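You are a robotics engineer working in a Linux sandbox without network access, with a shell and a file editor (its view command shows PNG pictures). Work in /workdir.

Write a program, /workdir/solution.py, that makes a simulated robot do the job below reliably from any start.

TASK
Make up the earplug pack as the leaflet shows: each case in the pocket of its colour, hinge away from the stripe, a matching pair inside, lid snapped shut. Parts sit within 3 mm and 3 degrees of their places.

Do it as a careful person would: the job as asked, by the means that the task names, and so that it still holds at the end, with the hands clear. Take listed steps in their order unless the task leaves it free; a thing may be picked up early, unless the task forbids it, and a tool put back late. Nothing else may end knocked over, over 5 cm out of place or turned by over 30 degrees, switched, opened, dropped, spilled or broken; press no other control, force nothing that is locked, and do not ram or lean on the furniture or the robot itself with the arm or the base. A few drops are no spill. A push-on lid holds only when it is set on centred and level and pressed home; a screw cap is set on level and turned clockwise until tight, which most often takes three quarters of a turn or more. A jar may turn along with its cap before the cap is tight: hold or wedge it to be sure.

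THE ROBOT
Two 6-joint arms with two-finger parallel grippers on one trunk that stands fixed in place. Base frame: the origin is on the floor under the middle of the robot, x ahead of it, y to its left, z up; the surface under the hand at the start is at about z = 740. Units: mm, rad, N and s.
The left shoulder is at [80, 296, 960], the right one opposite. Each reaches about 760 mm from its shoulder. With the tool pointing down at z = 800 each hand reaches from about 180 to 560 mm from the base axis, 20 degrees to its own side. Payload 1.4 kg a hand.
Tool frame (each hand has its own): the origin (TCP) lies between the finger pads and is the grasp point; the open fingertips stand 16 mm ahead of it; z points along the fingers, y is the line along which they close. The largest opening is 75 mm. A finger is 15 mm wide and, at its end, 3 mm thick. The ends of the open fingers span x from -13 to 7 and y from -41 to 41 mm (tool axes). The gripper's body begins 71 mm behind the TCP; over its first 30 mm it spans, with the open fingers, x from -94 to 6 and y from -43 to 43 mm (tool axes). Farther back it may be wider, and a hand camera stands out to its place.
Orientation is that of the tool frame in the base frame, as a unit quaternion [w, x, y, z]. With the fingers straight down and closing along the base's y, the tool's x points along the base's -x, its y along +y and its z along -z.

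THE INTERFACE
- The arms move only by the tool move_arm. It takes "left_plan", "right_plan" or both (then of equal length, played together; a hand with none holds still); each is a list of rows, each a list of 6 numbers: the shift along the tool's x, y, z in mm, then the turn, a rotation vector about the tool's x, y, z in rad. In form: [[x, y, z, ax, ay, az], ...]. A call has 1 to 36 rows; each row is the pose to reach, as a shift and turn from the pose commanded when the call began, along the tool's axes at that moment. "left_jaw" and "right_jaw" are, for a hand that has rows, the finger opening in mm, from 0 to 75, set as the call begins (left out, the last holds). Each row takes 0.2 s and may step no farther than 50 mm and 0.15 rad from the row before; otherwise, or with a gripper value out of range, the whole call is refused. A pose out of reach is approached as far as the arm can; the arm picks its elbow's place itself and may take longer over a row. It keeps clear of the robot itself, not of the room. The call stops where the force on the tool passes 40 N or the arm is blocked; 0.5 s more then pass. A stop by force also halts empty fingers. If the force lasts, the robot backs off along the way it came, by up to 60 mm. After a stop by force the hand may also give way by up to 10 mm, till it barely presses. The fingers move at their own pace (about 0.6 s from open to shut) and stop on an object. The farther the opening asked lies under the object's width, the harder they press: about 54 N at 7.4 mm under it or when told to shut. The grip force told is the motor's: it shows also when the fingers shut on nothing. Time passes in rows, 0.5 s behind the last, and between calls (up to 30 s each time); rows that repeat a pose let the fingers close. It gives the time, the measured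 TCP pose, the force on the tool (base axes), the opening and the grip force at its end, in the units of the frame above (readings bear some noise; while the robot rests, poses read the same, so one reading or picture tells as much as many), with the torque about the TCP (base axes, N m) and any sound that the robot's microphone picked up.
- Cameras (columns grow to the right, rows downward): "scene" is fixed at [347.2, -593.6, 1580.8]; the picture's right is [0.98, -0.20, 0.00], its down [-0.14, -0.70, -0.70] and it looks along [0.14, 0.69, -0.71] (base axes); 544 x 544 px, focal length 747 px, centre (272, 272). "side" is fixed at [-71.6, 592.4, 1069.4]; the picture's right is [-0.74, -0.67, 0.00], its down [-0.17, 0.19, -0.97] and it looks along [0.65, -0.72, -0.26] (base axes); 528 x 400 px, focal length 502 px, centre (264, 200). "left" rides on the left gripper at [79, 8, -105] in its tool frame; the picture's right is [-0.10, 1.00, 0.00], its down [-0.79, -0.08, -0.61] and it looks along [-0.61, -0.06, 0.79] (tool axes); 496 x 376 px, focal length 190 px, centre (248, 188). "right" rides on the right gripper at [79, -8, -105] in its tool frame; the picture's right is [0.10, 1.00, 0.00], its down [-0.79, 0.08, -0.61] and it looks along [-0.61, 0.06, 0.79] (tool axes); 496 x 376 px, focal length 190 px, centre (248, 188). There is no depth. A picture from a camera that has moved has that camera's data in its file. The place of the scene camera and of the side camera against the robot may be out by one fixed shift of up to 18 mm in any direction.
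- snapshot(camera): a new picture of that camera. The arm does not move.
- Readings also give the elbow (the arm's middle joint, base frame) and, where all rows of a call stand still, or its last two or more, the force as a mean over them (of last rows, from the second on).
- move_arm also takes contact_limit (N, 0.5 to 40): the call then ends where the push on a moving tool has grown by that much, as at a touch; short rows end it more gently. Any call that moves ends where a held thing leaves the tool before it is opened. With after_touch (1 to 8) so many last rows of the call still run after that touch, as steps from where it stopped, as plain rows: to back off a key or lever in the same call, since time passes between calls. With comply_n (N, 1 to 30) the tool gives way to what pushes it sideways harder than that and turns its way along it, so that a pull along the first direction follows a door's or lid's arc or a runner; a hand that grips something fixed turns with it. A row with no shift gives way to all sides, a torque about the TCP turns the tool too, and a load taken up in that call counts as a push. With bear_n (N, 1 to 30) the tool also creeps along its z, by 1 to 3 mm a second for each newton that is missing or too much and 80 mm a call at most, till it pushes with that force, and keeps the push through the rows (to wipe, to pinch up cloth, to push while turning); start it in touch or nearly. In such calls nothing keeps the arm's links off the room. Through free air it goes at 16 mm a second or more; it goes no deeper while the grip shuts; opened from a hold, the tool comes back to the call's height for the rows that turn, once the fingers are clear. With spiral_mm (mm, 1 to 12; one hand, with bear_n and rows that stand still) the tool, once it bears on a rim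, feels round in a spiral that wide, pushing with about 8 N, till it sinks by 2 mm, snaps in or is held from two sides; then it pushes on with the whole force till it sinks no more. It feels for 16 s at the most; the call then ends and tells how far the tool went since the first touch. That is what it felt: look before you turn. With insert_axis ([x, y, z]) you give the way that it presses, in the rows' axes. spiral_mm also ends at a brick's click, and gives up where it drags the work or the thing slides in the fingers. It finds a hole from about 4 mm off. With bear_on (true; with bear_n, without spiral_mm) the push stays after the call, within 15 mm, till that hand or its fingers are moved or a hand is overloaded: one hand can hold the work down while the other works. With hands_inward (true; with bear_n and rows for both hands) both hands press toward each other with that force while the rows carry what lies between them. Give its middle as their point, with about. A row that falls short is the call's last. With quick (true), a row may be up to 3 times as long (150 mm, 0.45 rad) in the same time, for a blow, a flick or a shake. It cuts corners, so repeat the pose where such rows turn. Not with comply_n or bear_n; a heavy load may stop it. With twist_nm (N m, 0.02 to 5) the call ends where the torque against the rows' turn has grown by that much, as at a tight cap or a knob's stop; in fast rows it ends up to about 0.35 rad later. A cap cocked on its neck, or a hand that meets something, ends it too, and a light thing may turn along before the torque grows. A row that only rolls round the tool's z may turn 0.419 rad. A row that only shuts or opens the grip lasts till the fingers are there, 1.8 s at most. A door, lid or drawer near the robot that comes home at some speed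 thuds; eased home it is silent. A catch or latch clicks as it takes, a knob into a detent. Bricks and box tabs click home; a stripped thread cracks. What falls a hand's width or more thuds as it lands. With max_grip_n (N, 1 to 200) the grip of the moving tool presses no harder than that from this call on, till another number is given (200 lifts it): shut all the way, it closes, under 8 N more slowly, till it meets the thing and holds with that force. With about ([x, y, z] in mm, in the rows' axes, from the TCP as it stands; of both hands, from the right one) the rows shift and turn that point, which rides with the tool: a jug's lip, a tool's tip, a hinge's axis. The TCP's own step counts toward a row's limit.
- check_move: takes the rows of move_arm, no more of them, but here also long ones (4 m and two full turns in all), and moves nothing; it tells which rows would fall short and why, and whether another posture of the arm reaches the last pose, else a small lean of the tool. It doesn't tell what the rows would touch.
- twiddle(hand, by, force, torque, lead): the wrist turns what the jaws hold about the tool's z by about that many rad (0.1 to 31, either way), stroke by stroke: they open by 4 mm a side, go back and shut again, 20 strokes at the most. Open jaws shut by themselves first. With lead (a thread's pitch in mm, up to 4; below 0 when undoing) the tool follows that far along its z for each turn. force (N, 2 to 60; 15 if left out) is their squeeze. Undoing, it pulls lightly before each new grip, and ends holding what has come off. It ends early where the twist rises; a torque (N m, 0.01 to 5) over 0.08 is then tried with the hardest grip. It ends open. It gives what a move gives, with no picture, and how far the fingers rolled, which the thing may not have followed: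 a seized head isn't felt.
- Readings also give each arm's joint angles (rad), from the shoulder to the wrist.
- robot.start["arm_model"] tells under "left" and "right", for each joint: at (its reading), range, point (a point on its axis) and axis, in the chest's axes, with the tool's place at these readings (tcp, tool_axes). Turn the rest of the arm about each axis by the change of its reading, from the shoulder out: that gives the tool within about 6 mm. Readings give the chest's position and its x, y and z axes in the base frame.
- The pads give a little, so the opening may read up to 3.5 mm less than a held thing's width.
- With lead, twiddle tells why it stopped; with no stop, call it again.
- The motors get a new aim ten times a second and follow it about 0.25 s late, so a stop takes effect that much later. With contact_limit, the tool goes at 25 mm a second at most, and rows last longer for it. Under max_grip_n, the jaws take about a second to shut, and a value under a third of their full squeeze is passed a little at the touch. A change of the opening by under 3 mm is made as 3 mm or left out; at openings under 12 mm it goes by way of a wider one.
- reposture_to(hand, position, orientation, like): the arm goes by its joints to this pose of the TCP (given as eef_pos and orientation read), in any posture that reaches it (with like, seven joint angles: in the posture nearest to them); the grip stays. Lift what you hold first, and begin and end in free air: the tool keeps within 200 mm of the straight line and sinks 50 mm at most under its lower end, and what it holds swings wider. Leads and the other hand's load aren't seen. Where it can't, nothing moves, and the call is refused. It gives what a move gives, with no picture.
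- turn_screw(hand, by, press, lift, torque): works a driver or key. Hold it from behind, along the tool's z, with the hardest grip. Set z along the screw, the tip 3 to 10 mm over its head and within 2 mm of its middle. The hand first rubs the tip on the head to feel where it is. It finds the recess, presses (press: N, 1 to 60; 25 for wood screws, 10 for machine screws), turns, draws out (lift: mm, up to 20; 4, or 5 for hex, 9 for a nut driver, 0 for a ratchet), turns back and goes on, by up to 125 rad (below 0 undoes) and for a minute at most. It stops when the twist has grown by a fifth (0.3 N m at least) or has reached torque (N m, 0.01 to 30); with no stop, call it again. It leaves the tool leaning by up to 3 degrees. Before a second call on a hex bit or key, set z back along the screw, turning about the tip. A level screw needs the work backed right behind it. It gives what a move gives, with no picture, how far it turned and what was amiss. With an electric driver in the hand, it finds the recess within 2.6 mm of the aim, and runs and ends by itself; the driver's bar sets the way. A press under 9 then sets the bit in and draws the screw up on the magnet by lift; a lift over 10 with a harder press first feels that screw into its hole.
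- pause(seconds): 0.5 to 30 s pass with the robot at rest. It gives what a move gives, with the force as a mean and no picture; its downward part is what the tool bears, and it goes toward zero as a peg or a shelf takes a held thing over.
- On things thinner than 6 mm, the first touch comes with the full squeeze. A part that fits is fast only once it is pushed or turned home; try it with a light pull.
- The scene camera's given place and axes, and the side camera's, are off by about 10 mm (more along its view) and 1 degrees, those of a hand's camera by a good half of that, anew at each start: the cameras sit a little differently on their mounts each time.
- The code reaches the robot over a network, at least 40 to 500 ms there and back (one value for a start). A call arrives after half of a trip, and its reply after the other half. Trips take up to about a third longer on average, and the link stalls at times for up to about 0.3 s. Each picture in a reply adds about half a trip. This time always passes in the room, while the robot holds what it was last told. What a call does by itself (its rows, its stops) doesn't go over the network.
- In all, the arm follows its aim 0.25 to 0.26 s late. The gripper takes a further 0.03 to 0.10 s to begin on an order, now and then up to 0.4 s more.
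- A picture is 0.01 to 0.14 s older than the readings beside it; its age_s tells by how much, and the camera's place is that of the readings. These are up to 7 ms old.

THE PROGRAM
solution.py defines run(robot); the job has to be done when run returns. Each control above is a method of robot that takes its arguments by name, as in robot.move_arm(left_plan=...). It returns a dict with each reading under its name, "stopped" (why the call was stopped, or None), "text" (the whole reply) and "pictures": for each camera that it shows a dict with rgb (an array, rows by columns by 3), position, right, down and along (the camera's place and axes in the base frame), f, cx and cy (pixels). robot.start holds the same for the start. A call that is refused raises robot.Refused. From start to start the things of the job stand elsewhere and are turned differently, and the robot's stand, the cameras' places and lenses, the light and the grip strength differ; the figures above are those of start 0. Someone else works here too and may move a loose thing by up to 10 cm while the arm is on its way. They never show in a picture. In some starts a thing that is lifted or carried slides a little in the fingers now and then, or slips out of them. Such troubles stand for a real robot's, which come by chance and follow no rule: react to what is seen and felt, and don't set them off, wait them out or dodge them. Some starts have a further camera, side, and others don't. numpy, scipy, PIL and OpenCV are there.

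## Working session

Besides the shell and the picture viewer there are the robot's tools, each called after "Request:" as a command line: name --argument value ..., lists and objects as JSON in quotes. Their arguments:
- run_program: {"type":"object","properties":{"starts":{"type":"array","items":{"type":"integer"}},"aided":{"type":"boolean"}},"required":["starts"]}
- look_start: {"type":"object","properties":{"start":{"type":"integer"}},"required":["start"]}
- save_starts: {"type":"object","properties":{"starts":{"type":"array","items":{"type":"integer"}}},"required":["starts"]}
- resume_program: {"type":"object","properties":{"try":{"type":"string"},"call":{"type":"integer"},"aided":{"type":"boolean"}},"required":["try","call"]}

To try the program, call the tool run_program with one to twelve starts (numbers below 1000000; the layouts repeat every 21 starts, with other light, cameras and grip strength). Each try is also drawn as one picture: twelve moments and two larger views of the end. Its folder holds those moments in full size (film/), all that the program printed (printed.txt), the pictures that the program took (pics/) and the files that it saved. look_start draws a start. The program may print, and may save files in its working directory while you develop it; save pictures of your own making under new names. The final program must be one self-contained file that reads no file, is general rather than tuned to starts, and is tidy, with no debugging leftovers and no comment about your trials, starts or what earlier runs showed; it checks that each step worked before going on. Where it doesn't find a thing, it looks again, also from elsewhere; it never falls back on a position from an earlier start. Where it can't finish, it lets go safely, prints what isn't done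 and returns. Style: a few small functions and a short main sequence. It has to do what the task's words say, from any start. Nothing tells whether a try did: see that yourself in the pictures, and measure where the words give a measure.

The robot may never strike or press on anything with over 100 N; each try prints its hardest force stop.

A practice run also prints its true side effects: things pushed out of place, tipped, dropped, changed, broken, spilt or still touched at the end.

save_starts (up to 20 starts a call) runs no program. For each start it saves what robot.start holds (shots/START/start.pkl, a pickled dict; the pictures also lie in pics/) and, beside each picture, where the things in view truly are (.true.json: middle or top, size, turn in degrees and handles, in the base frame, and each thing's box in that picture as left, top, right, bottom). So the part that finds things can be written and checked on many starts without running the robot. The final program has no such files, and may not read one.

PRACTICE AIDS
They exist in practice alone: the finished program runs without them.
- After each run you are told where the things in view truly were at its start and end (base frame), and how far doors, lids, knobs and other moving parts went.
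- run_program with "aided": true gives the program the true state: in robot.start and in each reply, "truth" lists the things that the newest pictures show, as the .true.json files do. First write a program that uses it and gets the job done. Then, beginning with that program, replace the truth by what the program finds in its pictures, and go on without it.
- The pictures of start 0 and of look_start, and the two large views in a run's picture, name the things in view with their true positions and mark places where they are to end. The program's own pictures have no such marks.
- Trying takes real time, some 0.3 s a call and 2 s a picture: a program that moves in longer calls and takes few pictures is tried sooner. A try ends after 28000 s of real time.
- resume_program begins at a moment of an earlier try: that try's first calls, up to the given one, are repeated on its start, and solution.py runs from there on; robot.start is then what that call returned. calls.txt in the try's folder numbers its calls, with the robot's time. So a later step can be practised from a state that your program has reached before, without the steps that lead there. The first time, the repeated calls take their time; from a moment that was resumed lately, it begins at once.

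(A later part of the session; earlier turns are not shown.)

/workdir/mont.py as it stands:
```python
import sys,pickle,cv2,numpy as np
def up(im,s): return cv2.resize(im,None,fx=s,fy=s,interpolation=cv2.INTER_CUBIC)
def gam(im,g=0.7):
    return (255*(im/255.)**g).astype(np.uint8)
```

View /workdir/v/d.png

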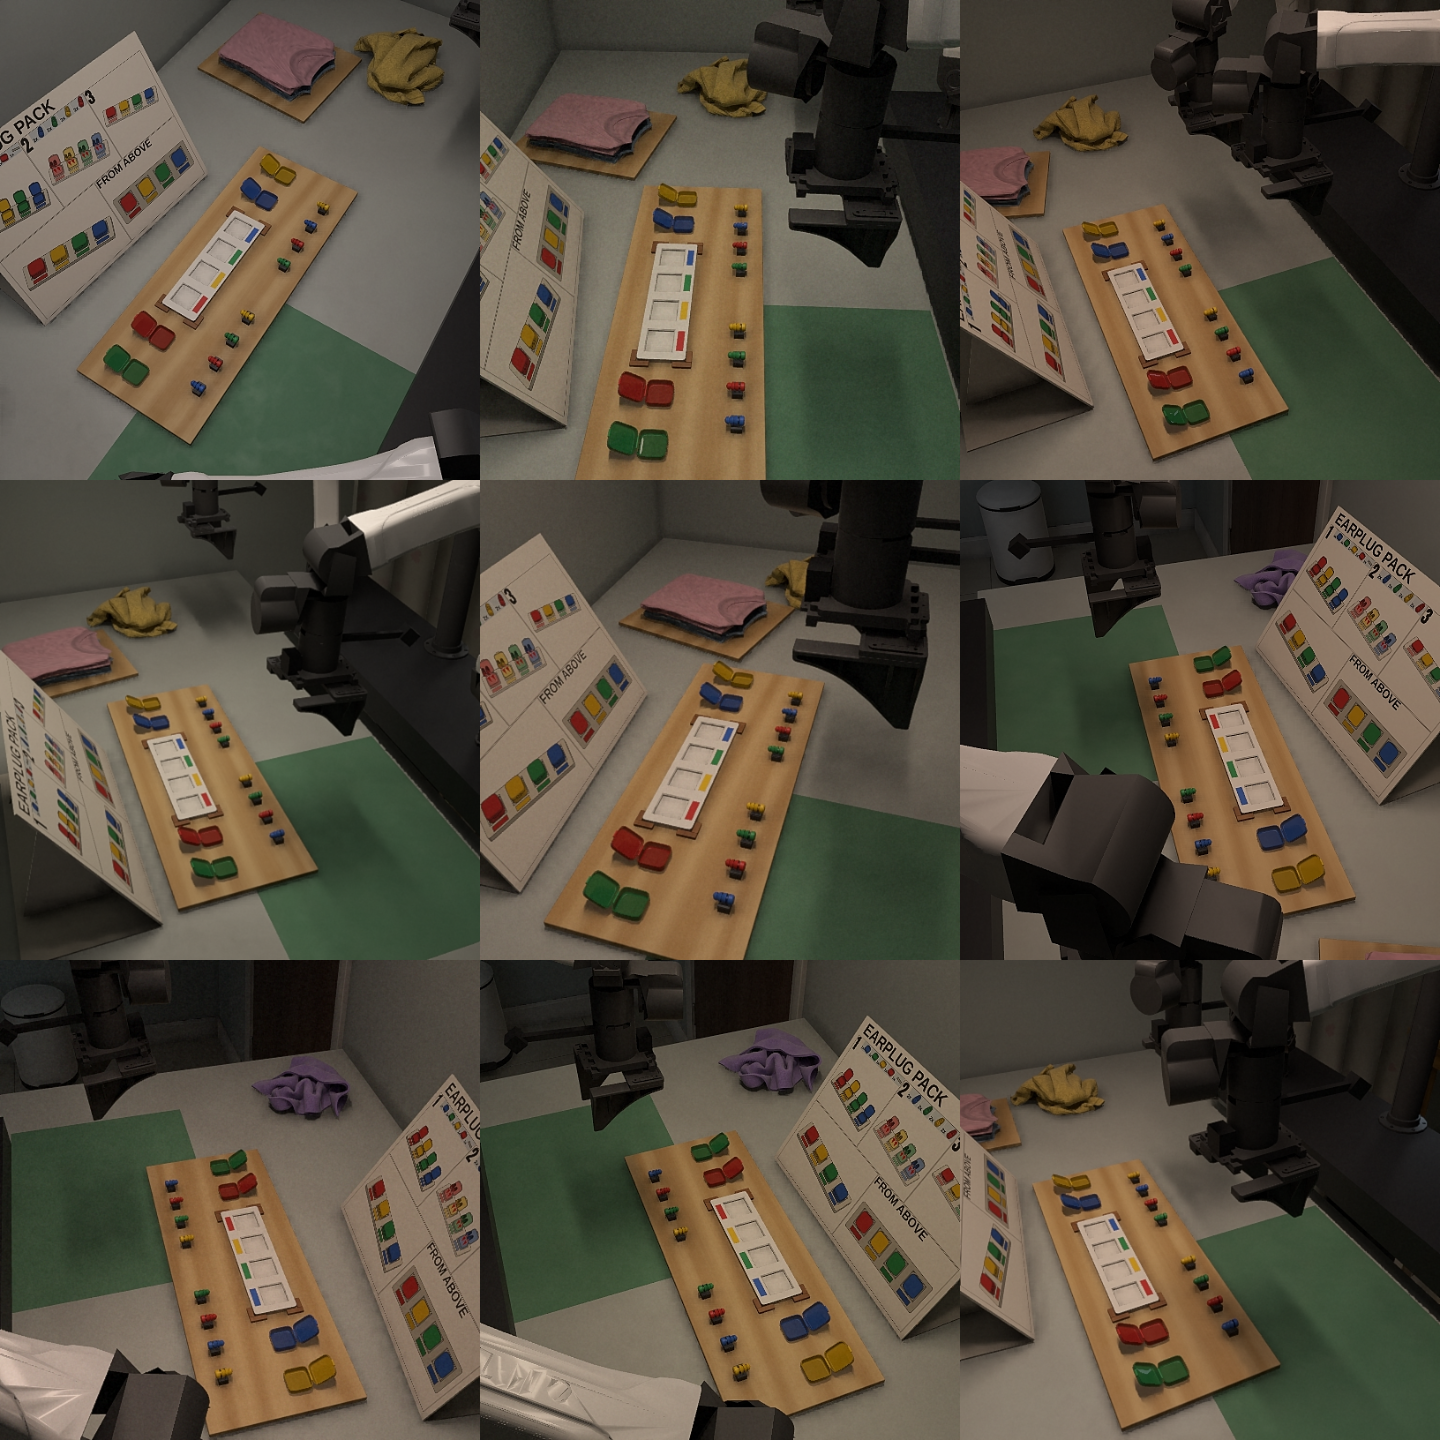

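```bash
cd /workdir; python3 -c "
import json,glob,pickle,numpy as np
for i in range(0,40):
    T={}
    for f in glob.glob(f'shots/{i}/pics/*.true.json'):
        for t in json.load(open(f))['things']:
            T[(t['name'],tuple(t['centre']))]=t
    s=pickle.load(open(f'shots/{i}/start.pkl','rb'))
    cs=sorted([t for t in T.values() if t['name']=='tinted case'],key=lambda t:t['centre'][1])
    ps=sorted([t for t in T.values() if t['name']=='silicone plug'],key=lambda t:t['centre'][1])
    tr=[(t['centre'],t['size']) for t in T.values() if t['name']=='pack tray']
    print(i,len(s['pictures']),np.round(s['left_eef_pos']),np.round(s['right_eef_pos']),'case',cs[0]['centre'],cs[-1]['centre'],set(t['yaw'] for t in cs+ps),len(cs),len(ps),ps[0]['centre'],tr)
T={}
for f in glob.glob(f'shots/*/pics/*.true.json'):
    for t in json.load(open(f))['things']:
        T[t['name']]=t
for t in T.values(): print(t)
"
```

```text
0 4 [316. 239. 964.] [ 286. -432. 1010.] case [535.0, -155.0, 756.0] [535.0, 315.0, 756.0] {-90.0} 4 8 [438.0, -124.0, 766.0] []
1 4 [306. 132. 964.] [ 289. -164.  998.] case [535.0, -255.0, 756.0] [535.0, 215.0, 756.0] {-90.0} 4 8 [438.0, -224.0, 766.0] [([540.0, -20.0, 755.0], [228.0, 66.0, 8.0])]
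2 4 [323. 227. 963.] [ 283. -431.  960.] case [535.0, -155.0, 756.0] [535.0, 315.0, 756.0] {-90.0} 4 8 [438.0, -124.0, 766.0] []
3 4 [254. 474. 961.] [ 272. -453.  962.] case [535.0, -205.0, 756.0] [535.0, 265.0, 756.0] {-90.0} 4 8 [438.0, -174.0, 766.0] []
4 4 [313. 109. 965.] [ 350. -179.  964.] case [535.0, -305.0, 756.0] [535.0, 165.0, 756.0] {-90.0} 4 8 [438.0, -274.0, 766.0] [([540.0, -70.0, 755.0], [228.0, 66.0, 8.0])]
5 4 [301. 142. 997.] [320. -89. 964.] case [535.0, -205.0, 756.0] [535.0, 265.0, 756.0] {-90.0} 4 8 [438.0, -174.0, 766.0] [([540.0, 30.0, 755.0], [228.0, 66.0, 8.0])]
6 4 [307. 126. 964.] [ 269. -450.  962.] case [535.0, -205.0, 756.0] [535.0, 265.0, 756.0] {-90.0} 4 8 [438.0, -174.0, 766.0] [([540.0, 30.0, 755.0], [228.0, 66.0, 8.0])]
7 4 [342. 196. 964.] [ 311. -115.  965.] case [535.0, -205.0, 756.0] [535.0, 265.0, 756.0] {-90.0} 4 8 [438.0, -174.0, 766.0] []
8 4 [346. 188. 964.] [320. -85. 965.] case [535.0, -205.0, 756.0] [535.0, 265.0, 756.0] {-90.0} 4 8 [438.0, -174.0, 766.0] []
9 4 [ 292.  166. 1007.] [ 310. -118.  964.] case [535.0, -205.0, 756.0] [535.0, 265.0, 756.0] {-90.0} 4 8 [438.0, -174.0, 766.0] [([540.0, 30.0, 755.0], [228.0, 66.0, 8.0])]
10 4 [266. 454. 962.] [ 256. -470.  962.] case [535.0, -255.0, 756.0] [535.0, 215.0, 756.0] {-90.0} 4 8 [438.0, -224.0, 766.0] []
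11 4 [254. 474. 960.] [317. -96. 964.] case [535.0, -205.0, 756.0] [535.0, 265.0, 756.0] {-90.0} 4 8 [438.0, -174.0, 766.0] [([540.0, 30.0, 755.0], [228.0, 66.0, 8.0])]
12 4 [253. 472. 963.] [ 270. -450. 1007.] case [535.0, -205.0, 756.0] [535.0, 265.0, 756.0] {-90.0} 4 8 [438.0, -174.0, 766.0] []
13 4 [302. 142. 998.] [ 270. -451.  962.] case [535.0, -205.0, 756.0] [535.0, 265.0, 756.0] {-90.0} 4 8 [438.0, -174.0, 766.0] [([540.0, 30.0, 755.0], [228.0, 66.0, 8.0])]
14 4 [ 305.  135. 1016.] [ 300. -141.  964.] case [535.0, -205.0, 756.0] [535.0, 265.0, 756.0] {-90.0} 4 8 [438.0, -174.0, 766.0] [([540.0, 30.0, 755.0], [228.0, 66.0, 8.0])]
15 4 [341. 265. 963.] [ 281. -429.  960.] case [535.0, -155.0, 756.0] [535.0, 315.0, 756.0] {-90.0} 4 8 [438.0, -124.0, 766.0] []
16 4 [ 295.  154. 1020.] [319. -91. 965.] case [535.0, -205.0, 756.0] [535.0, 265.0, 756.0] {-90.0} 4 8 [438.0, -174.0, 766.0] [([540.0, 30.0, 755.0], [228.0, 66.0, 8.0])]
17 4 [350. 184. 964.] [ 272. -451. 1022.] case [535.0, -205.0, 756.0] [535.0, 265.0, 756.0] {-90.0} 4 8 [438.0, -174.0, 766.0] [([540.0, 30.0, 755.0], [228.0, 66.0, 8.0])]
18 4 [ 325.  226. 1011.] [ 282. -430.  960.] case [535.0, -155.0, 756.0] [535.0, 315.0, 756.0] {-90.0} 4 8 [438.0, -124.0, 766.0] []
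19 4 [343. 196. 964.] [ 271. -452.  962.] case [535.0, -205.0, 756.0] [535.0, 265.0, 756.0] {-90.0} 4 8 [438.0, -174.0, 766.0] []
20 4 [366. 216. 964.] [ 310. -117.  964.] case [535.0, -205.0, 756.0] [535.0, 265.0, 756.0] {-90.0} 4 8 [438.0, -174.0, 766.0] []
21 4 [328. 220. 990.] [316. -93. 964.] case [535.0, -155.0, 756.0] [535.0, 315.0, 756.0] {-90.0} 4 8 [438.0, -124.0, 766.0] []
22 4 [ 304.  134. 1017.] [ 255. -468.  962.] case [535.0, -255.0, 756.0] [535.0, 215.0, 756.0] {-90.0} 4 8 [438.0, -224.0, 766.0] []
23 4 [ 237.  491. 1016.] [ 285. -433. 1004.] case [535.0, -155.0, 756.0] [535.0, 315.0, 756.0] {-90.0} 4 8 [438.0, -124.0, 766.0] []
24 4 [ 303.  135. 1013.] [ 270. -452.  962.] case [535.0, -205.0, 756.0] [535.0, 265.0, 756.0] {-90.0} 4 8 [438.0, -174.0, 766.0] [([540.0, 30.0, 755.0], [228.0, 66.0, 8.0])]
25 4 [ 279.  434. 1008.] [ 241. -488.  999.] case [535.0, -305.0, 756.0] [535.0, 165.0, 756.0] {-90.0} 4 8 [438.0, -274.0, 766.0] []
26 4 [345. 195. 964.] [ 270. -452.  961.] case [535.0, -205.0, 756.0] [535.0, 265.0, 756.0] {-90.0} 4 8 [438.0, -174.0, 766.0] []
27 4 [336. 209. 989.] [ 309. -121.  998.] case [535.0, -205.0, 756.0] [535.0, 265.0, 756.0] {-90.0} 4 8 [438.0, -174.0, 766.0] []
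28 4 [ 252.  472. 1019.] [ 269. -449.  960.] case [535.0, -205.0, 756.0] [535.0, 265.0, 756.0] {-90.0} 4 8 [438.0, -174.0, 766.0] []
29 4 [ 304.  131. 1008.] [ 315. -102.  965.] case [535.0, -205.0, 756.0] [535.0, 265.0, 756.0] {-90.0} 4 8 [438.0, -174.0, 766.0] [([540.0, 30.0, 755.0], [228.0, 66.0, 8.0])]
30 4 [254. 474. 962.] [ 304. -134. 1003.] case [535.0, -205.0, 756.0] [535.0, 265.0, 756.0] {-90.0} 4 8 [438.0, -174.0, 766.0] [([540.0, 30.0, 755.0], [228.0, 66.0, 8.0])]
31 4 [268. 456. 961.] [ 256. -471.  962.] case [535.0, -255.0, 756.0] [535.0, 215.0, 756.0] {-90.0} 4 8 [438.0, -224.0, 766.0] []
32 4 [253. 473. 961.] [ 272. -451. 1020.] case [535.0, -205.0, 756.0] [535.0, 265.0, 756.0] {-90.0} 4 8 [438.0, -174.0, 766.0] []
33 4 [255. 474. 961.] [ 271. -450.  991.] case [535.0, -205.0, 756.0] [535.0, 265.0, 756.0] {-90.0} 4 8 [438.0, -174.0, 766.0] []
34 4 [341. 197. 964.] [ 270. -451.  961.] case [535.0, -205.0, 756.0] [535.0, 265.0, 756.0] {-90.0} 4 8 [438.0, -174.0, 766.0] [([540.0, 30.0, 755.0], [228.0, 66.0, 8.0])]
35 4 [302. 137. 992.] [ 308. -121.  965.] case [535.0, -205.0, 756.0] [535.0, 265.0, 756.0] {-90.0} 4 8 [438.0, -174.0, 766.0] [([540.0, 30.0, 755.0], [228.0, 66.0, 8.0])]
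36 4 [237. 491. 981.] [317. -96. 965.] case [535.0, -155.0, 756.0] [535.0, 315.0, 756.0] {-90.0} 4 8 [438.0, -124.0, 766.0] [([540.0, 80.0, 755.0], [228.0, 66.0, 8.0])]
37 4 [255. 475. 962.] [ 272. -453.  961.] case [535.0, -205.0, 756.0] [535.0, 265.0, 756.0] {-90.0} 4 8 [438.0, -174.0, 766.0] []
38 4 [252. 472. 962.] [ 273. -453.  961.] case [535.0, -205.0, 756.0] [535.0, 265.0, 756.0] {-90.0} 4 8 [438.0, -174.0, 766.0] []
39 4 [ 280.  184. 1025.] [ 282. -430.  960.] case [535.0, -155.0, 756.0] [535.0, 315.0, 756.0] {-90.0} 4 8 [438.0, -124.0, 766.0] [([540.0, 80.0, 755.0], [228.0, 66.0, 8.0])]
{'name': 'tinted case', 'centre': [535.0, -135.0, 756.0], 'size': [35.0, 35.0, 10.0], 'yaw': -90.0, 'tilt': 0, 'foot_top_z': [751.0, 762.0], 'box': [104, 199, 124, 214]}
{'name': 'silicone plug', 'centre': [438.0, 234.0, 766.0], 'size': [11.0, 24.0, 11.0], 'yaw': -90.0, 'tilt': 0, 'foot_top_z': [760.0, 771.0], 'box': [271, 150, 278, 164]}
{'name': 'yellow pyjama top', 'centre': [479.0, -617.0, 769.0], 'corners': [[388.0, -538.0, 751.0], [463.0, -727.0, 750.0], [598.0, -665.0, 748.0], [481.0, -517.0, 786.0]], 'top_z': 814.0, 'own_corners': [[417.0, -598.0, 742.0], [446.0, -686.0, 742.0], [476.0, -713.0, 741.0], [438.0, -533.0, 741.0]], 'lies_open': 0.21, 'neck': [580.0, -636.0, 742.0]}
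{'name': 'green case lid', 'centre': [571.0, 265.0, 767.0], 'handles': [[584.0, 265.0, 780.0]], 'moves': 'turns', 'axis': [0.0, 1.0, 0.0], 'pivot': [553.0, 265.0, 761.0], 'now': 146.3, 'shut_open': [0.0, 170.0], 'box': [282, 201, 297, 219]}
{'name': 'yellow case lid', 'centre': [571.0, -205.0, 767.0], 'handles': [[584.0, -205.0, 780.0]], 'moves': 'turns', 'axis': [0.0, 1.0, 0.0], 'pivot': [553.0, -205.0, 761.0], 'now': 146.3, 'shut_open': [0.0, 170.0], 'box': [4, 232, 19, 245]}
{'name': 'earplug board', 'centre': [510.0, 30.0, 751.0], 'size': [560.0, 220.0, 22.0], 'yaw': -90.0, 'tilt': 0, 'foot_top_z': [740.0, 762.0], 'box': [24, 128, 318, 230]}
{'name': 'pack tray', 'centre': [540.0, 30.0, 755.0], 'size': [228.0, 66.0, 8.0], 'yaw': -90.0, 'tilt': 0, 'foot_top_z': [751.0, 759.0], 'box': [129, 187, 236, 216]}
{'name': 'red case lid', 'centre': [571.0, 195.0, 767.0], 'handles': [[584.0, 195.0, 780.0]], 'moves': 'turns', 'axis': [0.0, 1.0, 0.0], 'pivot': [553.0, 195.0, 761.0], 'now': 146.3, 'shut_open': [0.0, 170.0], 'box': [250, 203, 266, 221]}
{'name': 'blue case lid', 'centre': [571.0, -235.0, 767.0], 'handles': [[584.0, -235.0, 780.0]], 'moves': 'turns', 'axis': [0.0, 1.0, 0.0], 'pivot': [553.0, -235.0, 761.0], 'now': 146.3, 'shut_open': [0.0, 170.0], 'box': [100, 226, 116, 243]}
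{'name': 'folded pyjama top', 'centre': [641.0, -487.0, 761.0], 'size': [189.0, 229.0, 21.0], 'yaw': 74.0, 'tilt': 0, 'foot_top_z': [749.0, 773.0]}
```

Request:
look_start --start 1

```text
clock: 0.0
left_eef_pos: [305.8, 132.0, 964.1]
left_orientation: [-0.002, 0.004, 1.0, -0.004]
left_force: [-0.8, 0.7, 0.0]
left_wrist_torque: [-0.03, 0.03, -0.01]
left_gripper_width: 75.0
left_grip_force: 0.0
left_joint angles: [0.522, 0.239, 0.0, 1.62, 1.281, 1.562, 0.515]
left_elbow: [132.1, 259.1, 1216.0]
right_eef_pos: [288.8, -164.0, 998.0]
right_orientation: [-0.003, -0.005, 1.0, 0.006]
right_force: [-0.3, 0.7, 0.7]
right_wrist_torque: [0.04, 0.0, 0.01]
right_gripper_width: 75.0
right_grip_force: 0.1
right_joint angles: [0.456, 0.127, 0.0, 1.62, 1.395, 1.557, 0.447]
right_elbow: [108.0, -276.0, 1221.9]
chest position: [0.2, 0.1, 960.0]
chest axes: [[1.0, 0.0, 0.0], [0.0, 1.0, 0.0], [0.0, 0.0, 1.0]]
pictures: runs/003_start1/pics/000_scene.png, runs/003_start1/pics/000_right.png, runs/003_start1/pics/000_left.png, runs/003_start1/pics/000_side.png
```

View /workdir/runs/003_start1/pics/000_scene.png

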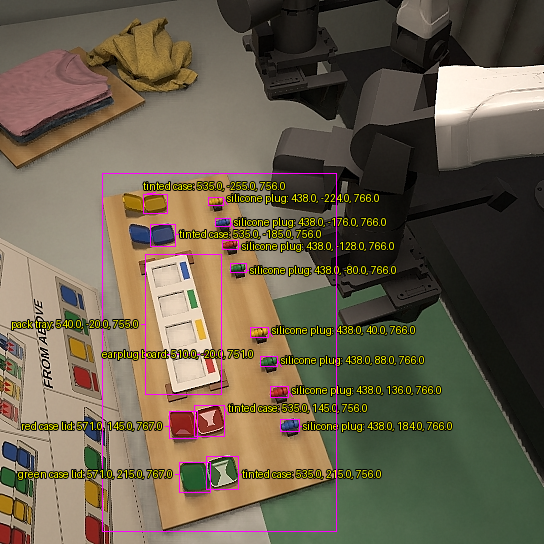

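```bash
cd /workdir; python3 -c "
import pickle,numpy as np
for i in range(0,40):
    s=pickle.load(open(f'shots/{i}/start.pkl','rb'))
    print(i,[(c,np.round(p['position']).astype(int).tolist(),p['f'],p['rgb'].shape[:2]) for c,p in s['pictures'].items() if c in('scene','side')], s['pictures']['left']['f'],s['pictures']['right']['f'])
" | head -24
python3 -c "
from mont import *
import pickle
ims=[]
for i in range(12):
    s=pickle.load(open(f'shots/{i}/start.pkl','rb'))
    ims.append(s['pictures']['side']['rgb'][:,:,::-1])
ims=[cv2.resize(i,(528,400)) for i in ims]
cv2.imwrite('v/c.png',np.vstack([np.hstack(ims[r*3:r*3+3]) for r in range(4)]))
"
```

```text
0 [('scene', [347, -594, 1581], 747.3, (544, 544)), ('side', [-72, 592, 1069], 502.0, (400, 528))] 189.9 189.9
1 [('scene', [561, 469, 1510], 604.7, (544, 544)), ('side', [265, -250, 1626], 429.3, (400, 528))] 189.9 189.9
2 [('scene', [530, 606, 1481], 642.4, (544, 544)), ('side', [277, -148, 1753], 509.2, (400, 528))] 189.9 189.9
3 [('scene', [220, -587, 1601], 747.3, (544, 544)), ('side', [480, 764, 1488], 549.5, (400, 528))] 189.9 189.9
4 [('scene', [790, 518, 1283], 661.8, (544, 544)), ('side', [203, -422, 1939], 549.5, (400, 528))] 189.9 189.9
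5 [('scene', [604, 597, 1383], 647.1, (544, 544)), ('side', [107, 654, 1060], 549.5, (400, 528))] 189.9 189.9
6 [('scene', [218, -580, 1557], 747.3, (544, 544)), ('side', [263, 606, 1361], 533.4, (400, 528))] 189.9 189.9
7 [('scene', [561, 454, 1530], 623.4, (544, 544)), ('side', [-7, 744, 2140], 549.5, (400, 528))] 189.9 189.9
8 [('scene', [624, 486, 1528], 623.1, (544, 544)), ('side', [348, -495, 1480], 508.3, (400, 528))] 189.9 189.9
9 [('scene', [493, 541, 1466], 621.9, (544, 544)), ('side', [-20, 925, 1302], 549.5, (400, 528))] 189.9 189.9
10 [('scene', [79, 465, 1618], 607.8, (544, 544)), ('side', [546, 785, 1383], 549.5, (400, 528))] 189.9 189.9
11 [('scene', [784, -452, 1448], 614.0, (544, 544)), ('side', [307, 213, 1742], 446.6, (400, 528))] 189.9 189.9
12 [('scene', [197, 492, 1677], 714.2, (544, 544)), ('side', [142, -431, 1678], 549.5, (400, 528))] 189.9 189.9
13 [('scene', [446, 612, 1406], 646.6, (544, 544)), ('side', [-143, 878, 1252], 549.5, (400, 528))] 189.9 189.9
14 [('scene', [756, 836, 1599], 747.3, (544, 544)), ('side', [225, 549, 1382], 532.8, (400, 528))] 189.9 189.9
15 [('scene', [732, 970, 1498], 747.3, (544, 544)), ('side', [240, -95, 1747], 429.8, (400, 528))] 189.9 189.9
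16 [('scene', [325, 634, 1319], 675.3, (544, 544)), ('side', [635, -575, 1318], 478.6, (400, 528))] 189.9 189.9
17 [('scene', [317, -645, 1553], 747.3, (544, 544)), ('side', [692, 604, 1391], 497.3, (400, 528))] 189.9 189.9
18 [('scene', [327, -618, 1549], 747.3, (544, 544)), ('side', [46, 649, 1167], 549.5, (400, 528))] 189.9 189.9
19 [('scene', [251, -578, 1572], 747.3, (544, 544)), ('side', [780, 617, 1836], 549.5, (400, 528))] 189.9 189.9
20 [('scene', [691, 648, 1322], 613.0, (544, 544)), ('side', [271, -580, 1322], 546.3, (400, 528))] 189.9 189.9
21 [('scene', [583, -519, 1339], 637.9, (544, 544)), ('side', [153, 338, 1936], 549.5, (400, 528))] 189.9 189.9
22 [('scene', [281, 603, 1349], 658.4, (544, 544)), ('side', [367, -641, 1583], 549.5, (400, 528))] 189.9 189.9
23 [('scene', [565, 807, 1462], 747.3, (544, 544)), ('side', [169, -113, 1816], 501.3, (400, 528))] 189.9 189.9
```

View /workdir/v/c.png

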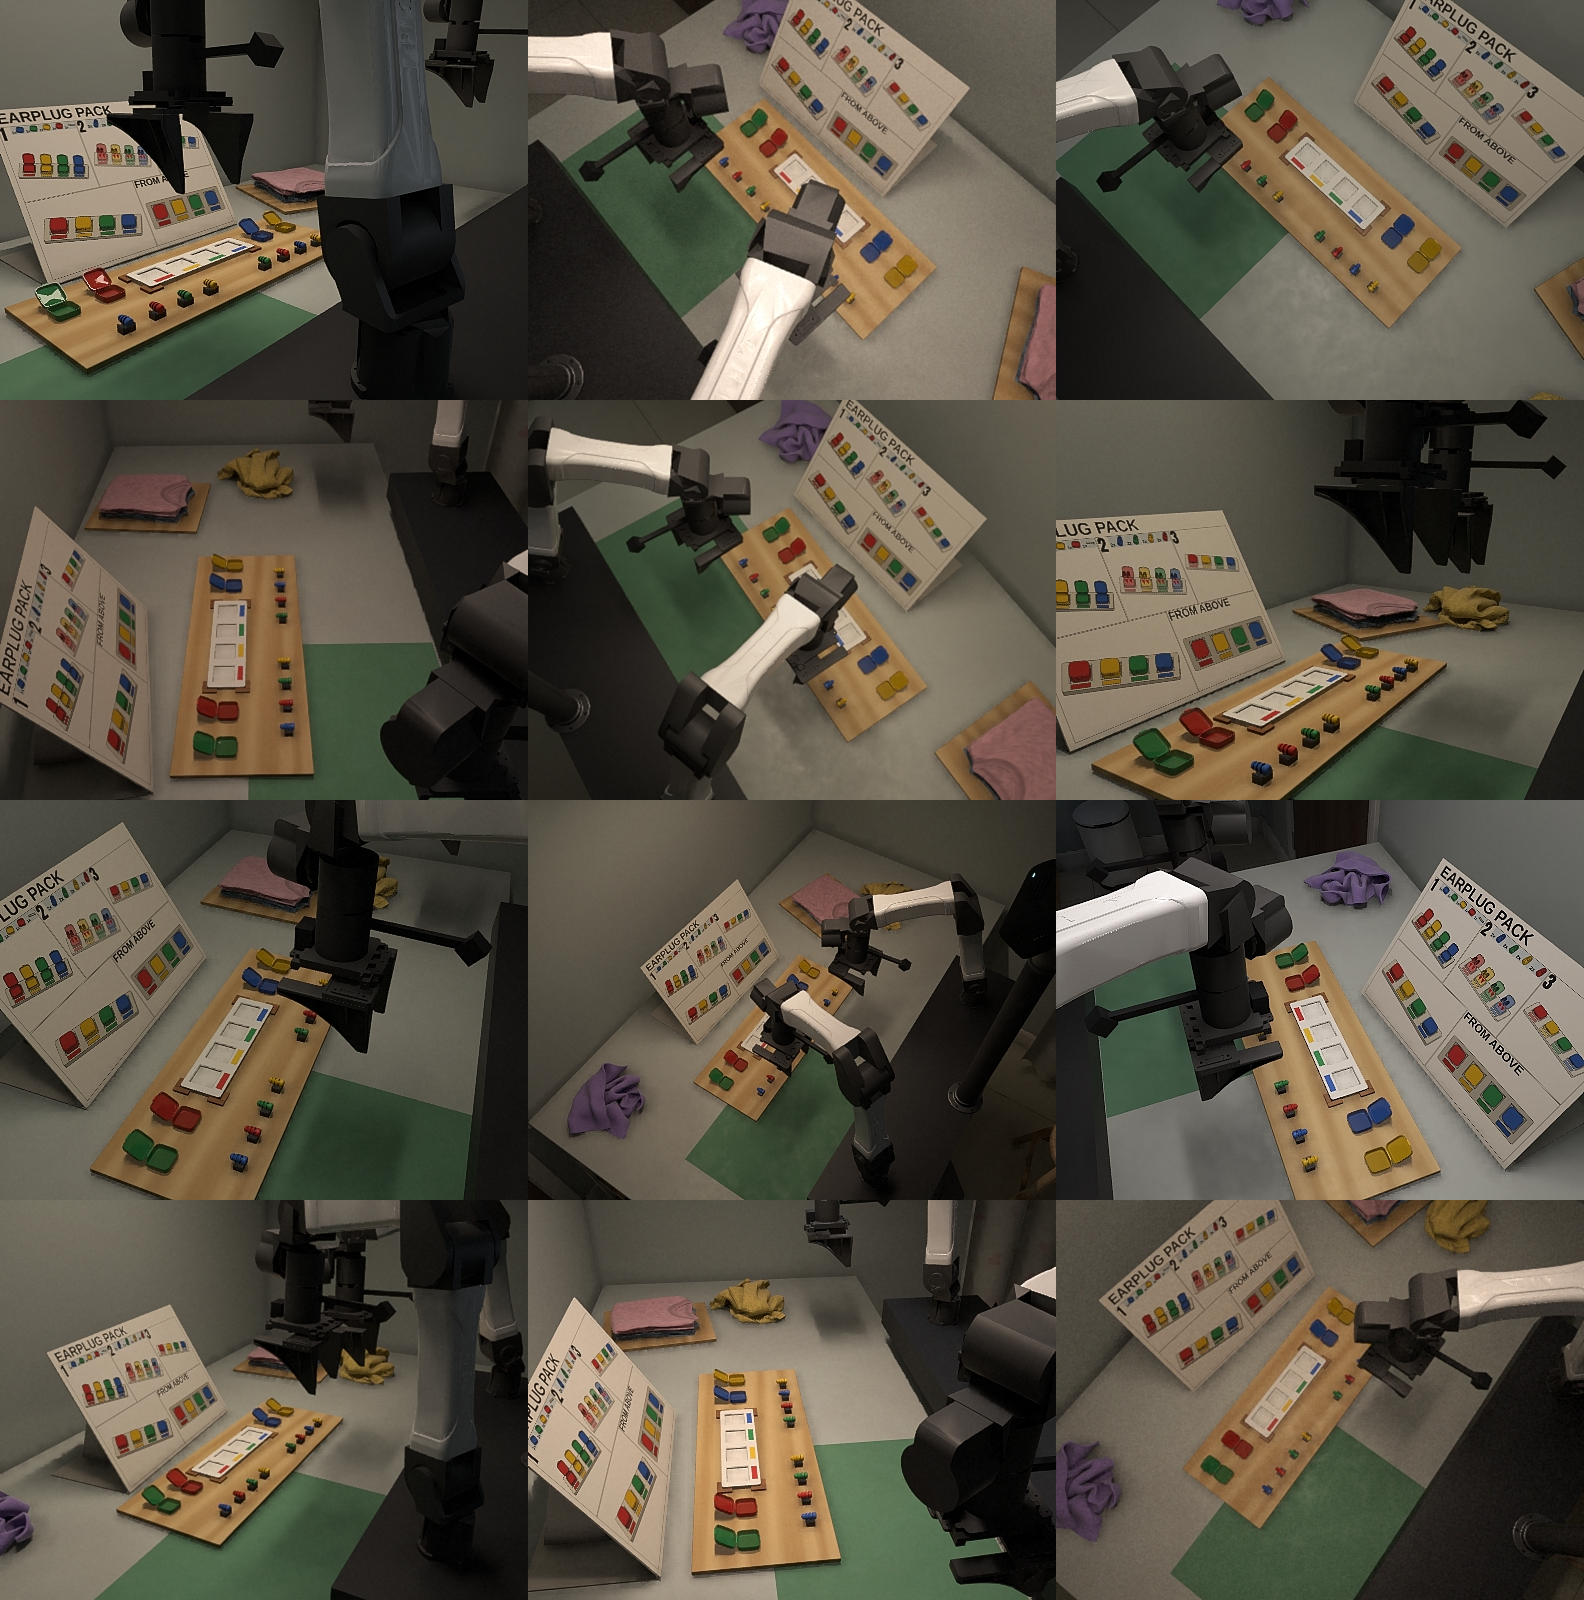

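```bash
cd /workdir; cat > kin.py <<'EOF'
import numpy as np,pickle
from scipy.spatial.transform import Rotation as Rot
from scipy.optimize import least_squares
def rv(v): return Rot.from_rotvec(v).as_matrix()
DOWN=np.diag([-1.,1,-1])
def tool(pitch=0,yaw=0,roll=0):
    return rv([0,0,np.radians(yaw)])@rv([np.radians(roll),0,0])@rv([0,-np.radians(pitch),0])@DOWN
class K:
    def __init__(s,m):
        s.at=np.array(m['at']);s.rng=np.array(m['range']);s.pt=np.array(m['point'])+[0,0,960];s.ax=np.array(m['axis'])
        s.tcp=np.array(m['tcp'])+[0,0,960];s.R=np.array(m['tool_axes']).T
        s.idx=[0,1,3,4,5,6]
    def fk(s,q):
        R=np.eye(3);t=np.zeros(3)
        for i in s.idx:
            r=rv(s.ax[i]/np.linalg.norm(s.ax[i])*(q[i]-s.at[i]))
            t=R@(s.pt[i]-r@s.pt[i])+t;R=R@r
        return R@s.tcp+t,R@s.R
    def ik(s,p,R,q0=None):
        q=(s.at if q0 is None else q0).copy()
        def f(x):
            q[s.idx]=x;a,b=s.fk(q)
            return np.r_[a-p,200*Rot.from_matrix(b@R.T).as_rotvec()]
        r=least_squares(f,q[s.idx],bounds=(s.rng[s.idx,0],s.rng[s.idx,1]))
        q[s.idx]=r.x
        return q,np.linalg.norm(r.fun)
EOF
python3 -c "
from kin import *
s=pickle.load(open('shots/0/start.pkl','rb'))
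k=K(s['arm_model']['left'])
print(k.fk(k.at), tool(20)[:,2])
for x,z in((545,775),(545,830),(600,780),(438,778)):
  print('x',x,'z',z)
  for pitch in (0,10,15,20,25,30,35,40):
    row=[]
    for y in (300,200,150,100,50,0,-50,-100,-150):
        q,e=k.ik(np.array([x,y,z]),tool(pitch))
        row.append('%5.2f'%q[3] if e<0.5 else '  -- ')
    print(pitch,' '.join(row))
"

```

```text
(array([316.1, 239. , 963.9]), array([[-0.9999,  0.0089,  0.0055],
       [ 0.009 ,  0.9999,  0.0096],
       [-0.0054,  0.0097, -0.9999]])) [ 0.34202014  0.         -0.93969262]
x 545 z 775
0  0.50   --    --    --    --    --    --    --    -- 
10  1.09  0.99  0.85  0.56   --    --    --    --    -- 
15  1.27  1.19  1.07  0.88  0.51   --    --    --    -- 
20  1.43  1.35  1.25  1.09  0.85   --    --    --    -- 
25  1.57  1.49  1.40  1.26  1.06  0.73   --    --    -- 
30  1.70  1.62  1.53  1.40  1.22  0.96  0.43   --    -- 
35  1.81  1.74  1.66  1.53  1.36  1.13  0.78   --    -- 
40  1.92  1.85  1.76  1.64  1.48  1.27  0.98   --    -- 
x 545 z 830
0   --    --    --    --    --    --    --    --    -- 
10  0.99  0.88  0.71   --    --    --    --    --    -- 
15  1.19  1.09  0.97  0.75   --    --    --    --    -- 
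20  1.35  1.27  1.16  1.00  0.71   --    --    --    -- 
25  1.50  1.43  1.33  1.18  0.96  0.57   --    --    -- 
30  1.63  1.56  1.47  1.34  1.15  0.86   --    --    -- 
35  1.76  1.69  1.60  1.47  1.30  1.06  0.66   --    -- 
40  1.87  1.80  1.72  1.60  1.43  1.21  0.90   --    -- 
x 600 z 780
0   --    --    --    --    --    --    --    --    -- 
10   --    --    --    --    --    --    --    --    -- 
15  0.67  0.44   --    --    --    --    --    --    -- 
20  0.96  0.85  0.66   --    --    --    --    --    -- 
25  1.17  1.07  0.95  0.72   --    --    --    --    -- 
30  1.34  1.25  1.15  0.98  0.69   --    --    --    -- 
35  1.48  1.40  1.31  1.16  0.94  0.53   --    --    -- 
40  1.61  1.54  1.44  1.31  1.12  0.84   --    --    -- 
x 438 z 778
0  1.57  1.50  1.40  1.26  1.05  0.73   --    --    -- 
10  1.81  1.74  1.65  1.52  1.35  1.11  0.74   --    -- 
15  1.92  1.85  1.76  1.64  1.47  1.25  0.95   --    -- 
20  2.03  1.96  1.87  1.75  1.59  1.38  1.10  0.64   -- 
25  2.14  2.06  1.97  1.85  1.69  1.49  1.23  0.86   -- 
30  2.24  2.16  2.07  1.95  1.79  1.59  1.35  1.02   -- 
35  2.33  2.25  2.16  2.04  1.88  1.69  1.45  1.15  0.64
40  2.42  2.34  2.25  2.12  1.97  1.78  1.55  1.26  0.83
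```

```bash
cd /workdir; cat > base0.py <<'EOF'
import numpy as np, pickle, os, time
from scipy.spatial.transform import Rotation as Rot
def rv(v): return Rot.from_rotvec(v).as_matrix()
def lg(R): return Rot.from_matrix(R).as_rotvec()
DOWN=np.diag([-1.,1,-1])
def tool(pitch=0,yaw=0,roll=0):
    return rv([0,0,np.radians(yaw)])@rv([np.radians(roll),0,0])@rv([0,-np.radians(pitch),0])@DOWN
def qm(q): return Rot.from_quat([q[1],q[2],q[3],q[0]]).as_matrix()
LOG=[]
def rec(tag,r,**k):
    d={a:b for a,b in r.items()}
    d.update(k); d['tag']=tag
    LOG.append(d)
def dump():
    pickle.dump(LOG,open('log.pkl','wb'))
class Arm:
    def __init__(s,robot,side):
        s.robot=robot;s.side=side;s.r=robot.start
        s.p=np.array(s.r[side+'_eef_pos']);s.R=qm(s.r[side+'_orientation'])
    def meas(s): return np.array(s.r[s.side+'_eef_pos']),qm(s.r[s.side+'_orientation'])
    def go(s,p,R=None,step=40,hold=0,jaw=None,tag='',**kw):
        R=s.R if R is None else R
        p=np.array(p,float)
        d=s.R.T@(p-s.p);w=lg(s.R.T@R)
        n=int(max(1,np.ceil(np.linalg.norm(d)/step),np.ceil(np.linalg.norm(w)/0.12)))
        rows=[list(np.r_[d,w]*(i+1)/n) for i in range(n)]
        rows+=[rows[-1]]*hold
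        kw[s.side+'_plan']=[[float(x) for x in r] for r in rows]
        if jaw is not None: kw[s.side+'_jaw']=jaw
        s.r=s.robot.move_arm(**kw)
        s.p=p;s.R=R
        mp,mR=s.meas()
        print(tag,s.side,'t',s.r['clock'],'cmd',np.round(p,1),'err',np.round(mp-p,1),np.round(np.degrees(lg(mR@R.T)),2),'F',s.r[s.side+'_force'],'w',s.r[s.side+'_gripper_width'],s.r['stopped'],list(s.r.get('pictures',{})))
        rec(tag,s.r,cmd=(s.side,p,R))
        return s.r
    def snap(s,cam=None,tag=''):
        r=s.robot.snapshot(camera=cam or s.side); rec(tag,r); return r
EOF
cat > e1.py <<'EOF'
def run(robot):
    print(os.getcwd(),os.listdir('.'),os.path.exists('/workdir/kin.py'),[a for a in dir(robot) if a[0]!='_'])
    rec('start',robot.start)
    L=Arm(robot,'left')
    t=time.time()
    r=L.go([480,235,880],tool(0),tag='a')
    print(r['text'],time.time()-t)
    r=L.snap(); print(r['text'],list(r),time.time()-t)
    L.go([540,315,830],tool(10),tag='b');L.snap()
    L.go([535,245,805],tool(10),tag='c');L.snap()
    L.go([545,161,810],tool(15),tag='d');L.snap()
    L.go([545,107,800],tool(25),tag='e');L.snap()
    L.go([470,140,810],tool(0),tag='f');L.snap()
    L.go([480,236,810],tool(-10),tag='g');L.snap()
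    L.go([438,236,800],tool(25),tag='h');L.snap()
    L.go([500,245,850],tool(20),tag='i')
    L.go([520,245,810],tool(0,yaw=80),tag='j');L.snap()
    L.go([500,236,850],tool(0,yaw=80),tag='k')
    L.go([438,236,810],tool(0,yaw=80),tag='l');L.snap()
    L.go([500,200,880],tool(20),tag='m')
    L.go([620,160,900],tool(45),tag='n');L.snap()
    L.go([640,100,920],tool(55),tag='o');L.snap()
    L.go([450,200,900],tool(20),tag='p')
    dump()
EOF
cat base0.py e1.py > solution.py
```

```text
(no output)
```

Request:
run_program --starts '[0]' --aided true

```text
start 0: the program ran to its end; ended at 29 s after 28 calls; force stops 1, the hardest at 40 N; side effects: none; picture: runs/004_start0/film.png
truly, at the start (base frame, mm): tinted case middle [535.0, 245.0, 756.0], turned -90.0 degrees; silicone plug middle [438.0, -28.0, 766.0], turned -90.0 degrees; silicone plug middle [438.0, 236.0, 766.0], turned -90.0 degrees; tinted case middle [535.0, -155.0, 756.0], turned -90.0 degrees; silicone plug middle [438.0, 140.0, 766.0], turned -90.0 degrees; silicone plug middle [438.0, -124.0, 766.0], turned -90.0 degrees; tinted case middle [535.0, 315.0, 756.0], turned -90.0 degrees; silicone plug middle [438.0, 188.0, 766.0], turned -90.0 degrees; silicone plug middle [438.0, 20.0, 766.0], turned -90.0 degrees; tinted case middle [535.0, -85.0, 756.0], turned -90.0 degrees; silicone plug middle [438.0, -76.0, 766.0], turned -90.0 degrees; silicone plug middle [438.0, 284.0, 766.0], turned -90.0 degrees; red case lid middle [571.0, 245.0, 767.0], turned to 146.3 degrees (shut 0.0, open 170.0); green case lid middle [571.0, 315.0, 767.0], turned to 146.3 degrees (shut 0.0, open 170.0); earplug board middle [510.0, 80.0, 751.0], turned -90.0 degrees; yellow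 pyjama top middle [480.0, -566.0, 768.0], its own corners (two of the hem, then the upper outer ends) [[417.0, -548.0, 742.0], [446.0, -635.0, 742.0], [476.0, -662.0, 741.0], [436.0, -483.0, 741.0]], the middle of its top edge [580.0, -586.0, 742.0], 20% lying open
truly, at the end (base frame, mm): tinted case middle [535.0, 245.0, 756.0], turned -90.0 degrees; silicone plug middle [438.0, -28.0, 766.0], turned -90.0 degrees; silicone plug middle [438.0, 236.0, 766.0], turned -90.0 degrees; tinted case middle [535.0, -155.0, 756.0], turned -90.0 degrees; silicone plug middle [438.0, 140.0, 766.0], turned -90.0 degrees; silicone plug middle [438.0, -124.0, 766.0], turned -90.0 degrees; tinted case middle [535.0, 315.0, 756.0], turned -90.0 degrees; silicone plug middle [438.0, 188.0, 766.0], turned -90.0 degrees; silicone plug middle [438.0, 20.0, 766.0], turned -90.0 degrees; tinted case middle [535.0, -85.0, 756.0], turned -90.0 degrees; silicone plug middle [438.0, -76.0, 766.0], turned -90.0 degrees; silicone plug middle [438.0, 284.0, 766.0], turned -90.0 degrees; red case lid middle [571.0, 245.0, 767.0], turned to 146.3 degrees (shut 0.0, open 170.0); green case lid middle [571.0, 315.0, 767.0], turned to 146.3 degrees (shut 0.0, open 170.0); earplug board middle [510.0, 80.0, 751.0], turned -90.0 degrees; pack tray middle [540.0, 80.0, 755.0], turned -90.0 degrees
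truly, parts that move: red case lid turns from 0 (shut) to 170 (open) degrees: 146.3 at the start, 146.3 to 146.3 on the way, 146.3 at the end; green case lid turns from 0 (shut) to 170 (open) degrees: 146.3 at the start, 146.3 to 146.3 on the way, 146.3 at the end
oint angles: [0.147, 0.827, 0.0, 1.042, 1.241, 1.581, 0.152]
left_elbow: [272.1, 269.1, 1138.9]
right_eef_pos: [286.0, -432.4, 1010.4]
right_orientation: [-0.001, 0.005, 1.0, -0.003]
right_force: [0.1, 0.3, 0.1]
right_wrist_torque: [-0.03, -0.02, -0.02]
right_gripper_width: 74.9
right_grip_force: 0.0
right_joint angles: [-0.454, 0.113, 0.0, 1.585, 1.442, 1.578, -0.443]
right_elbow: [105.0, -322.0, 1222.0]
left joints allow a turn about the tool's z of: [2.269, -1.92]
chest position: [0.2, 0.0, 960.0]
chest axes: [[1.0, 0.0, -0.0001], [0.0, 1.0, 0.0], [0.0001, 0.0, 1.0]] 2.204268217086792
taken ['stopped', 'text', 'taken', 'truth', 'pictures'] 3.3798747062683105
b left t 3.2 cmd [540. 315. 830.] err [-6.8  0.9  6.7] [0.56 1.05 1.54] F [-7.2, -0.7, 0.1] w 74.9 None []
c left t 4.5 cmd [535. 245. 805.] err [ 2.2 -5.4 14. ] [-0.53 -0.91 -1.89] F [0.8, -1.5, 2.6] w 74.9 None []
d left t 6.2 cmd [545. 161. 810.] err [-5.1 -2.3  7.8] [-0.49  0.64 -1.57] F [-10.1, 2.6, 1.0] w 74.9 None []
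e left t 7.8 cmd [545. 107. 800.] err [-15.1  24.1 -16.9] [ 1.41  7.51 -0.51] F [-4.5, 2.1, -0.9] w 74.9 stopped in row 2 (left hand): the force on the tool passed its limit at 40 N (the readings are from after the stop); the commanded pose is now the measured one []
f left t 9.5 cmd [470. 140. 810.] err [-6.  24.6 -1.4] [ 1.95  5.73 -0.57] F [-9.1, 2.9, -0.4] w 74.9 None []
g left t 11.1 cmd [480. 236. 810.] err [  7.3  14.8 -13.5] [0.86 1.14 0.62] F [-13.0, 2.3, -1.3] w 74.9 None []
h left t 13.2 cmd [438. 236. 800.] err [-24.6  17.9  -4.6] [ 1.31 10.64 -1.12] F [5.5, 0.0, -1.9] w 74.9 None []
i left t 14.8 cmd [500. 245. 850.] err [ 1.8 10.6  1.3] [ 1.14  3.32 -0.5 ] F [-6.8, 0.8, 0.4] w 74.9 None []
j left t 17.8 cmd [520. 245. 810.] err [-13.4  15.6  -2.9] [ 2.2   5.58 -3.41] F [-10.7, -0.2, 0.1] w 74.9 None []
k left t 19.1 cmd [500. 236. 850.] err [ -5.1  18.3 -16.3] [ 2.06  6.82 -1.55] F [8.4, 0.6, -0.2] w 74.9 None []
l left t 20.2 cmd [438. 236. 810.] err [-28.3  19.6  -6.1] [ 2.03 11.15 -1.58] F [4.1, 0.7, 0.0] w 74.9 None []
m left t 23.6 cmd [500. 200. 880.] err [-11.7  16.4 -10.2] [1.85 8.05 1.38] F [-4.4, 1.5, -0.7] w 74.9 None []
n left t 25.0 cmd [620. 160. 900.] err [-17.4  13.2 -21.9] [ 0.76  8.89 -0.93] F [-9.2, 3.1, -0.5] w 74.9 None []
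o left t 26.6 cmd [640. 100. 920.] err [-13.2   7.3 -23.5] [ 1.63  7.92 -2.64] F [-10.3, 3.9, -0.3] w 74.9 None []
p left t 28.7 cmd [450. 200. 900.] err [ 4.8 12.4 -8.4] [ 2.    6.09 -0.11] F [4.3, -2.0, -0.2] w 74.9 None []
```

```bash
cd /workdir; ls -R runs/004_start0 | head -60; cat runs/004_start0/calls.txt | cut -c1-250 | head -12; head -30 runs/004_start0/printed.txt
```

```text
runs/004_start0:
calls.txt
film
film.png
log.pkl
pics
printed.txt
solution.py

runs/004_start0/film:
00_0s.png
01_6s.png
02_6s.png
03_11s.png
04_11s.png
05_18s.png
06_18s.png
07_24s.png
08_24s.png
09_29s.png
10_29s.png
11_29s.png

runs/004_start0/pics:
000_left.json
000_left.png
000_right.json
000_right.png
000_scene.json
000_scene.png
000_side.json
000_side.png
002_left.json
002_left.png
004_left.json
004_left.png
006_left.json
006_left.png
009_left.json
009_left.png
011_left.json
011_left.png
013_left.json
013_left.png
015_left.json
015_left.png
018_left.json
018_left.png
022_left.json
022_left.png
025_left.json
025_left.png
029_left.json
029_left.png
031_left.json
031_left.png
1 1.6 s move_arm
2 1.8 s snapshot
3 3.2 s move_arm
4 3.4 s snapshot
5 4.5 s move_arm
6 4.8 s snapshot
7 6.2 s move_arm
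8 6.4 s snapshot
9 7.8 s move_arm
10 8.0 s snapshot
11 9.5 s move_arm
12 9.7 s snapshot
/workdir/runs/004_start0 ['.link', 'solution.py', 'printed.txt', 'pics'] True ['Refused', 'start']
a left t 1.6 cmd [480. 235. 880.] err [ 5.  -2.9  2.4] [ 0.34 -1.95  0.34] F [-7.1, 0.5, -2.1] w 74.9 None []
clock: 1.6
left_eef_pos: [485.0, 232.1, 882.4]
left_orientation: [0.017, -0.003, 1.0, 0.003]
left_force: [-7.1, 0.5, -2.1]
left_wrist_torque: [0.05, -0.04, 0.06]
left_gripper_width: 74.9
left_grip_force: 0.0
left_joint angles: [0.147, 0.827, 0.0, 1.042, 1.241, 1.581, 0.152]
left_elbow: [272.1, 269.1, 1138.9]
right_eef_pos: [286.0, -432.4, 1010.4]
right_orientation: [-0.001, 0.005, 1.0, -0.003]
right_force: [0.1, 0.3, 0.1]
right_wrist_torque: [-0.03, -0.02, -0.02]
right_gripper_width: 74.9
right_grip_force: 0.0
right_joint angles: [-0.454, 0.113, 0.0, 1.585, 1.442, 1.578, -0.443]
right_elbow: [105.0, -322.0, 1222.0]
left joints allow a turn about the tool's z of: [2.269, -1.92]
chest position: [0.2, 0.0, 960.0]
chest axes: [[1.0, 0.0, -0.0001], [0.0, 1.0, 0.0], [0.0001, 0.0, 1.0]] 2.204268217086792
taken ['stopped', 'text', 'taken', 'truth', 'pictures'] 3.3798747062683105
b left t 3.2 cmd [540. 315. 830.] err [-6.8  0.9  6.7] [0.56 1.05 1.54] F [-7.2, -0.7, 0.1] w 74.9 None []
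c left t 4.5 cmd [535. 245. 805.] err [ 2.2 -5.4 14. ] [-0.53 -0.91 -1.89] F [0.8, -1.5, 2.6] w 74.9 None []
d left t 6.2 cmd [545. 161. 810.] err [-5.1 -2.3  7.8] [-0.49  0.64 -1.57] F [-10.1, 2.6, 1.0] w 74.9 None []
e left t 7.8 cmd [545. 107. 800.] err [-15.1  24.1 -16.9] [ 1.41  7.51 -0.51] F [-4.5, 2.1, -0.9] w 74.9 stopped in row 2 (left hand): the force on the tool passed its limit at 40 N (the readings are from after the stop); the commanded pose is now the measured one []
f left t 9.5 cmd [470. 140. 810.] err [-6.  24.6 -1.4] [ 1.95  5.73 -0.57] F [-9.1, 2.9, -0.4] w 74.9 None []
g left t 11.1 cmd [480. 236. 810.] err [  7.3  14.8 -13.5] [0.86 1.14 0.62] F [-13.0, 2.3, -1.3] w 74.9 None []
h left t 13.2 cmd [438. 236. 800.] err [-24.6  17.9  -4.6] [ 1.31 10.64 -1.12] F [5.5, 0.0, -1.9] w 74.9 None []
```

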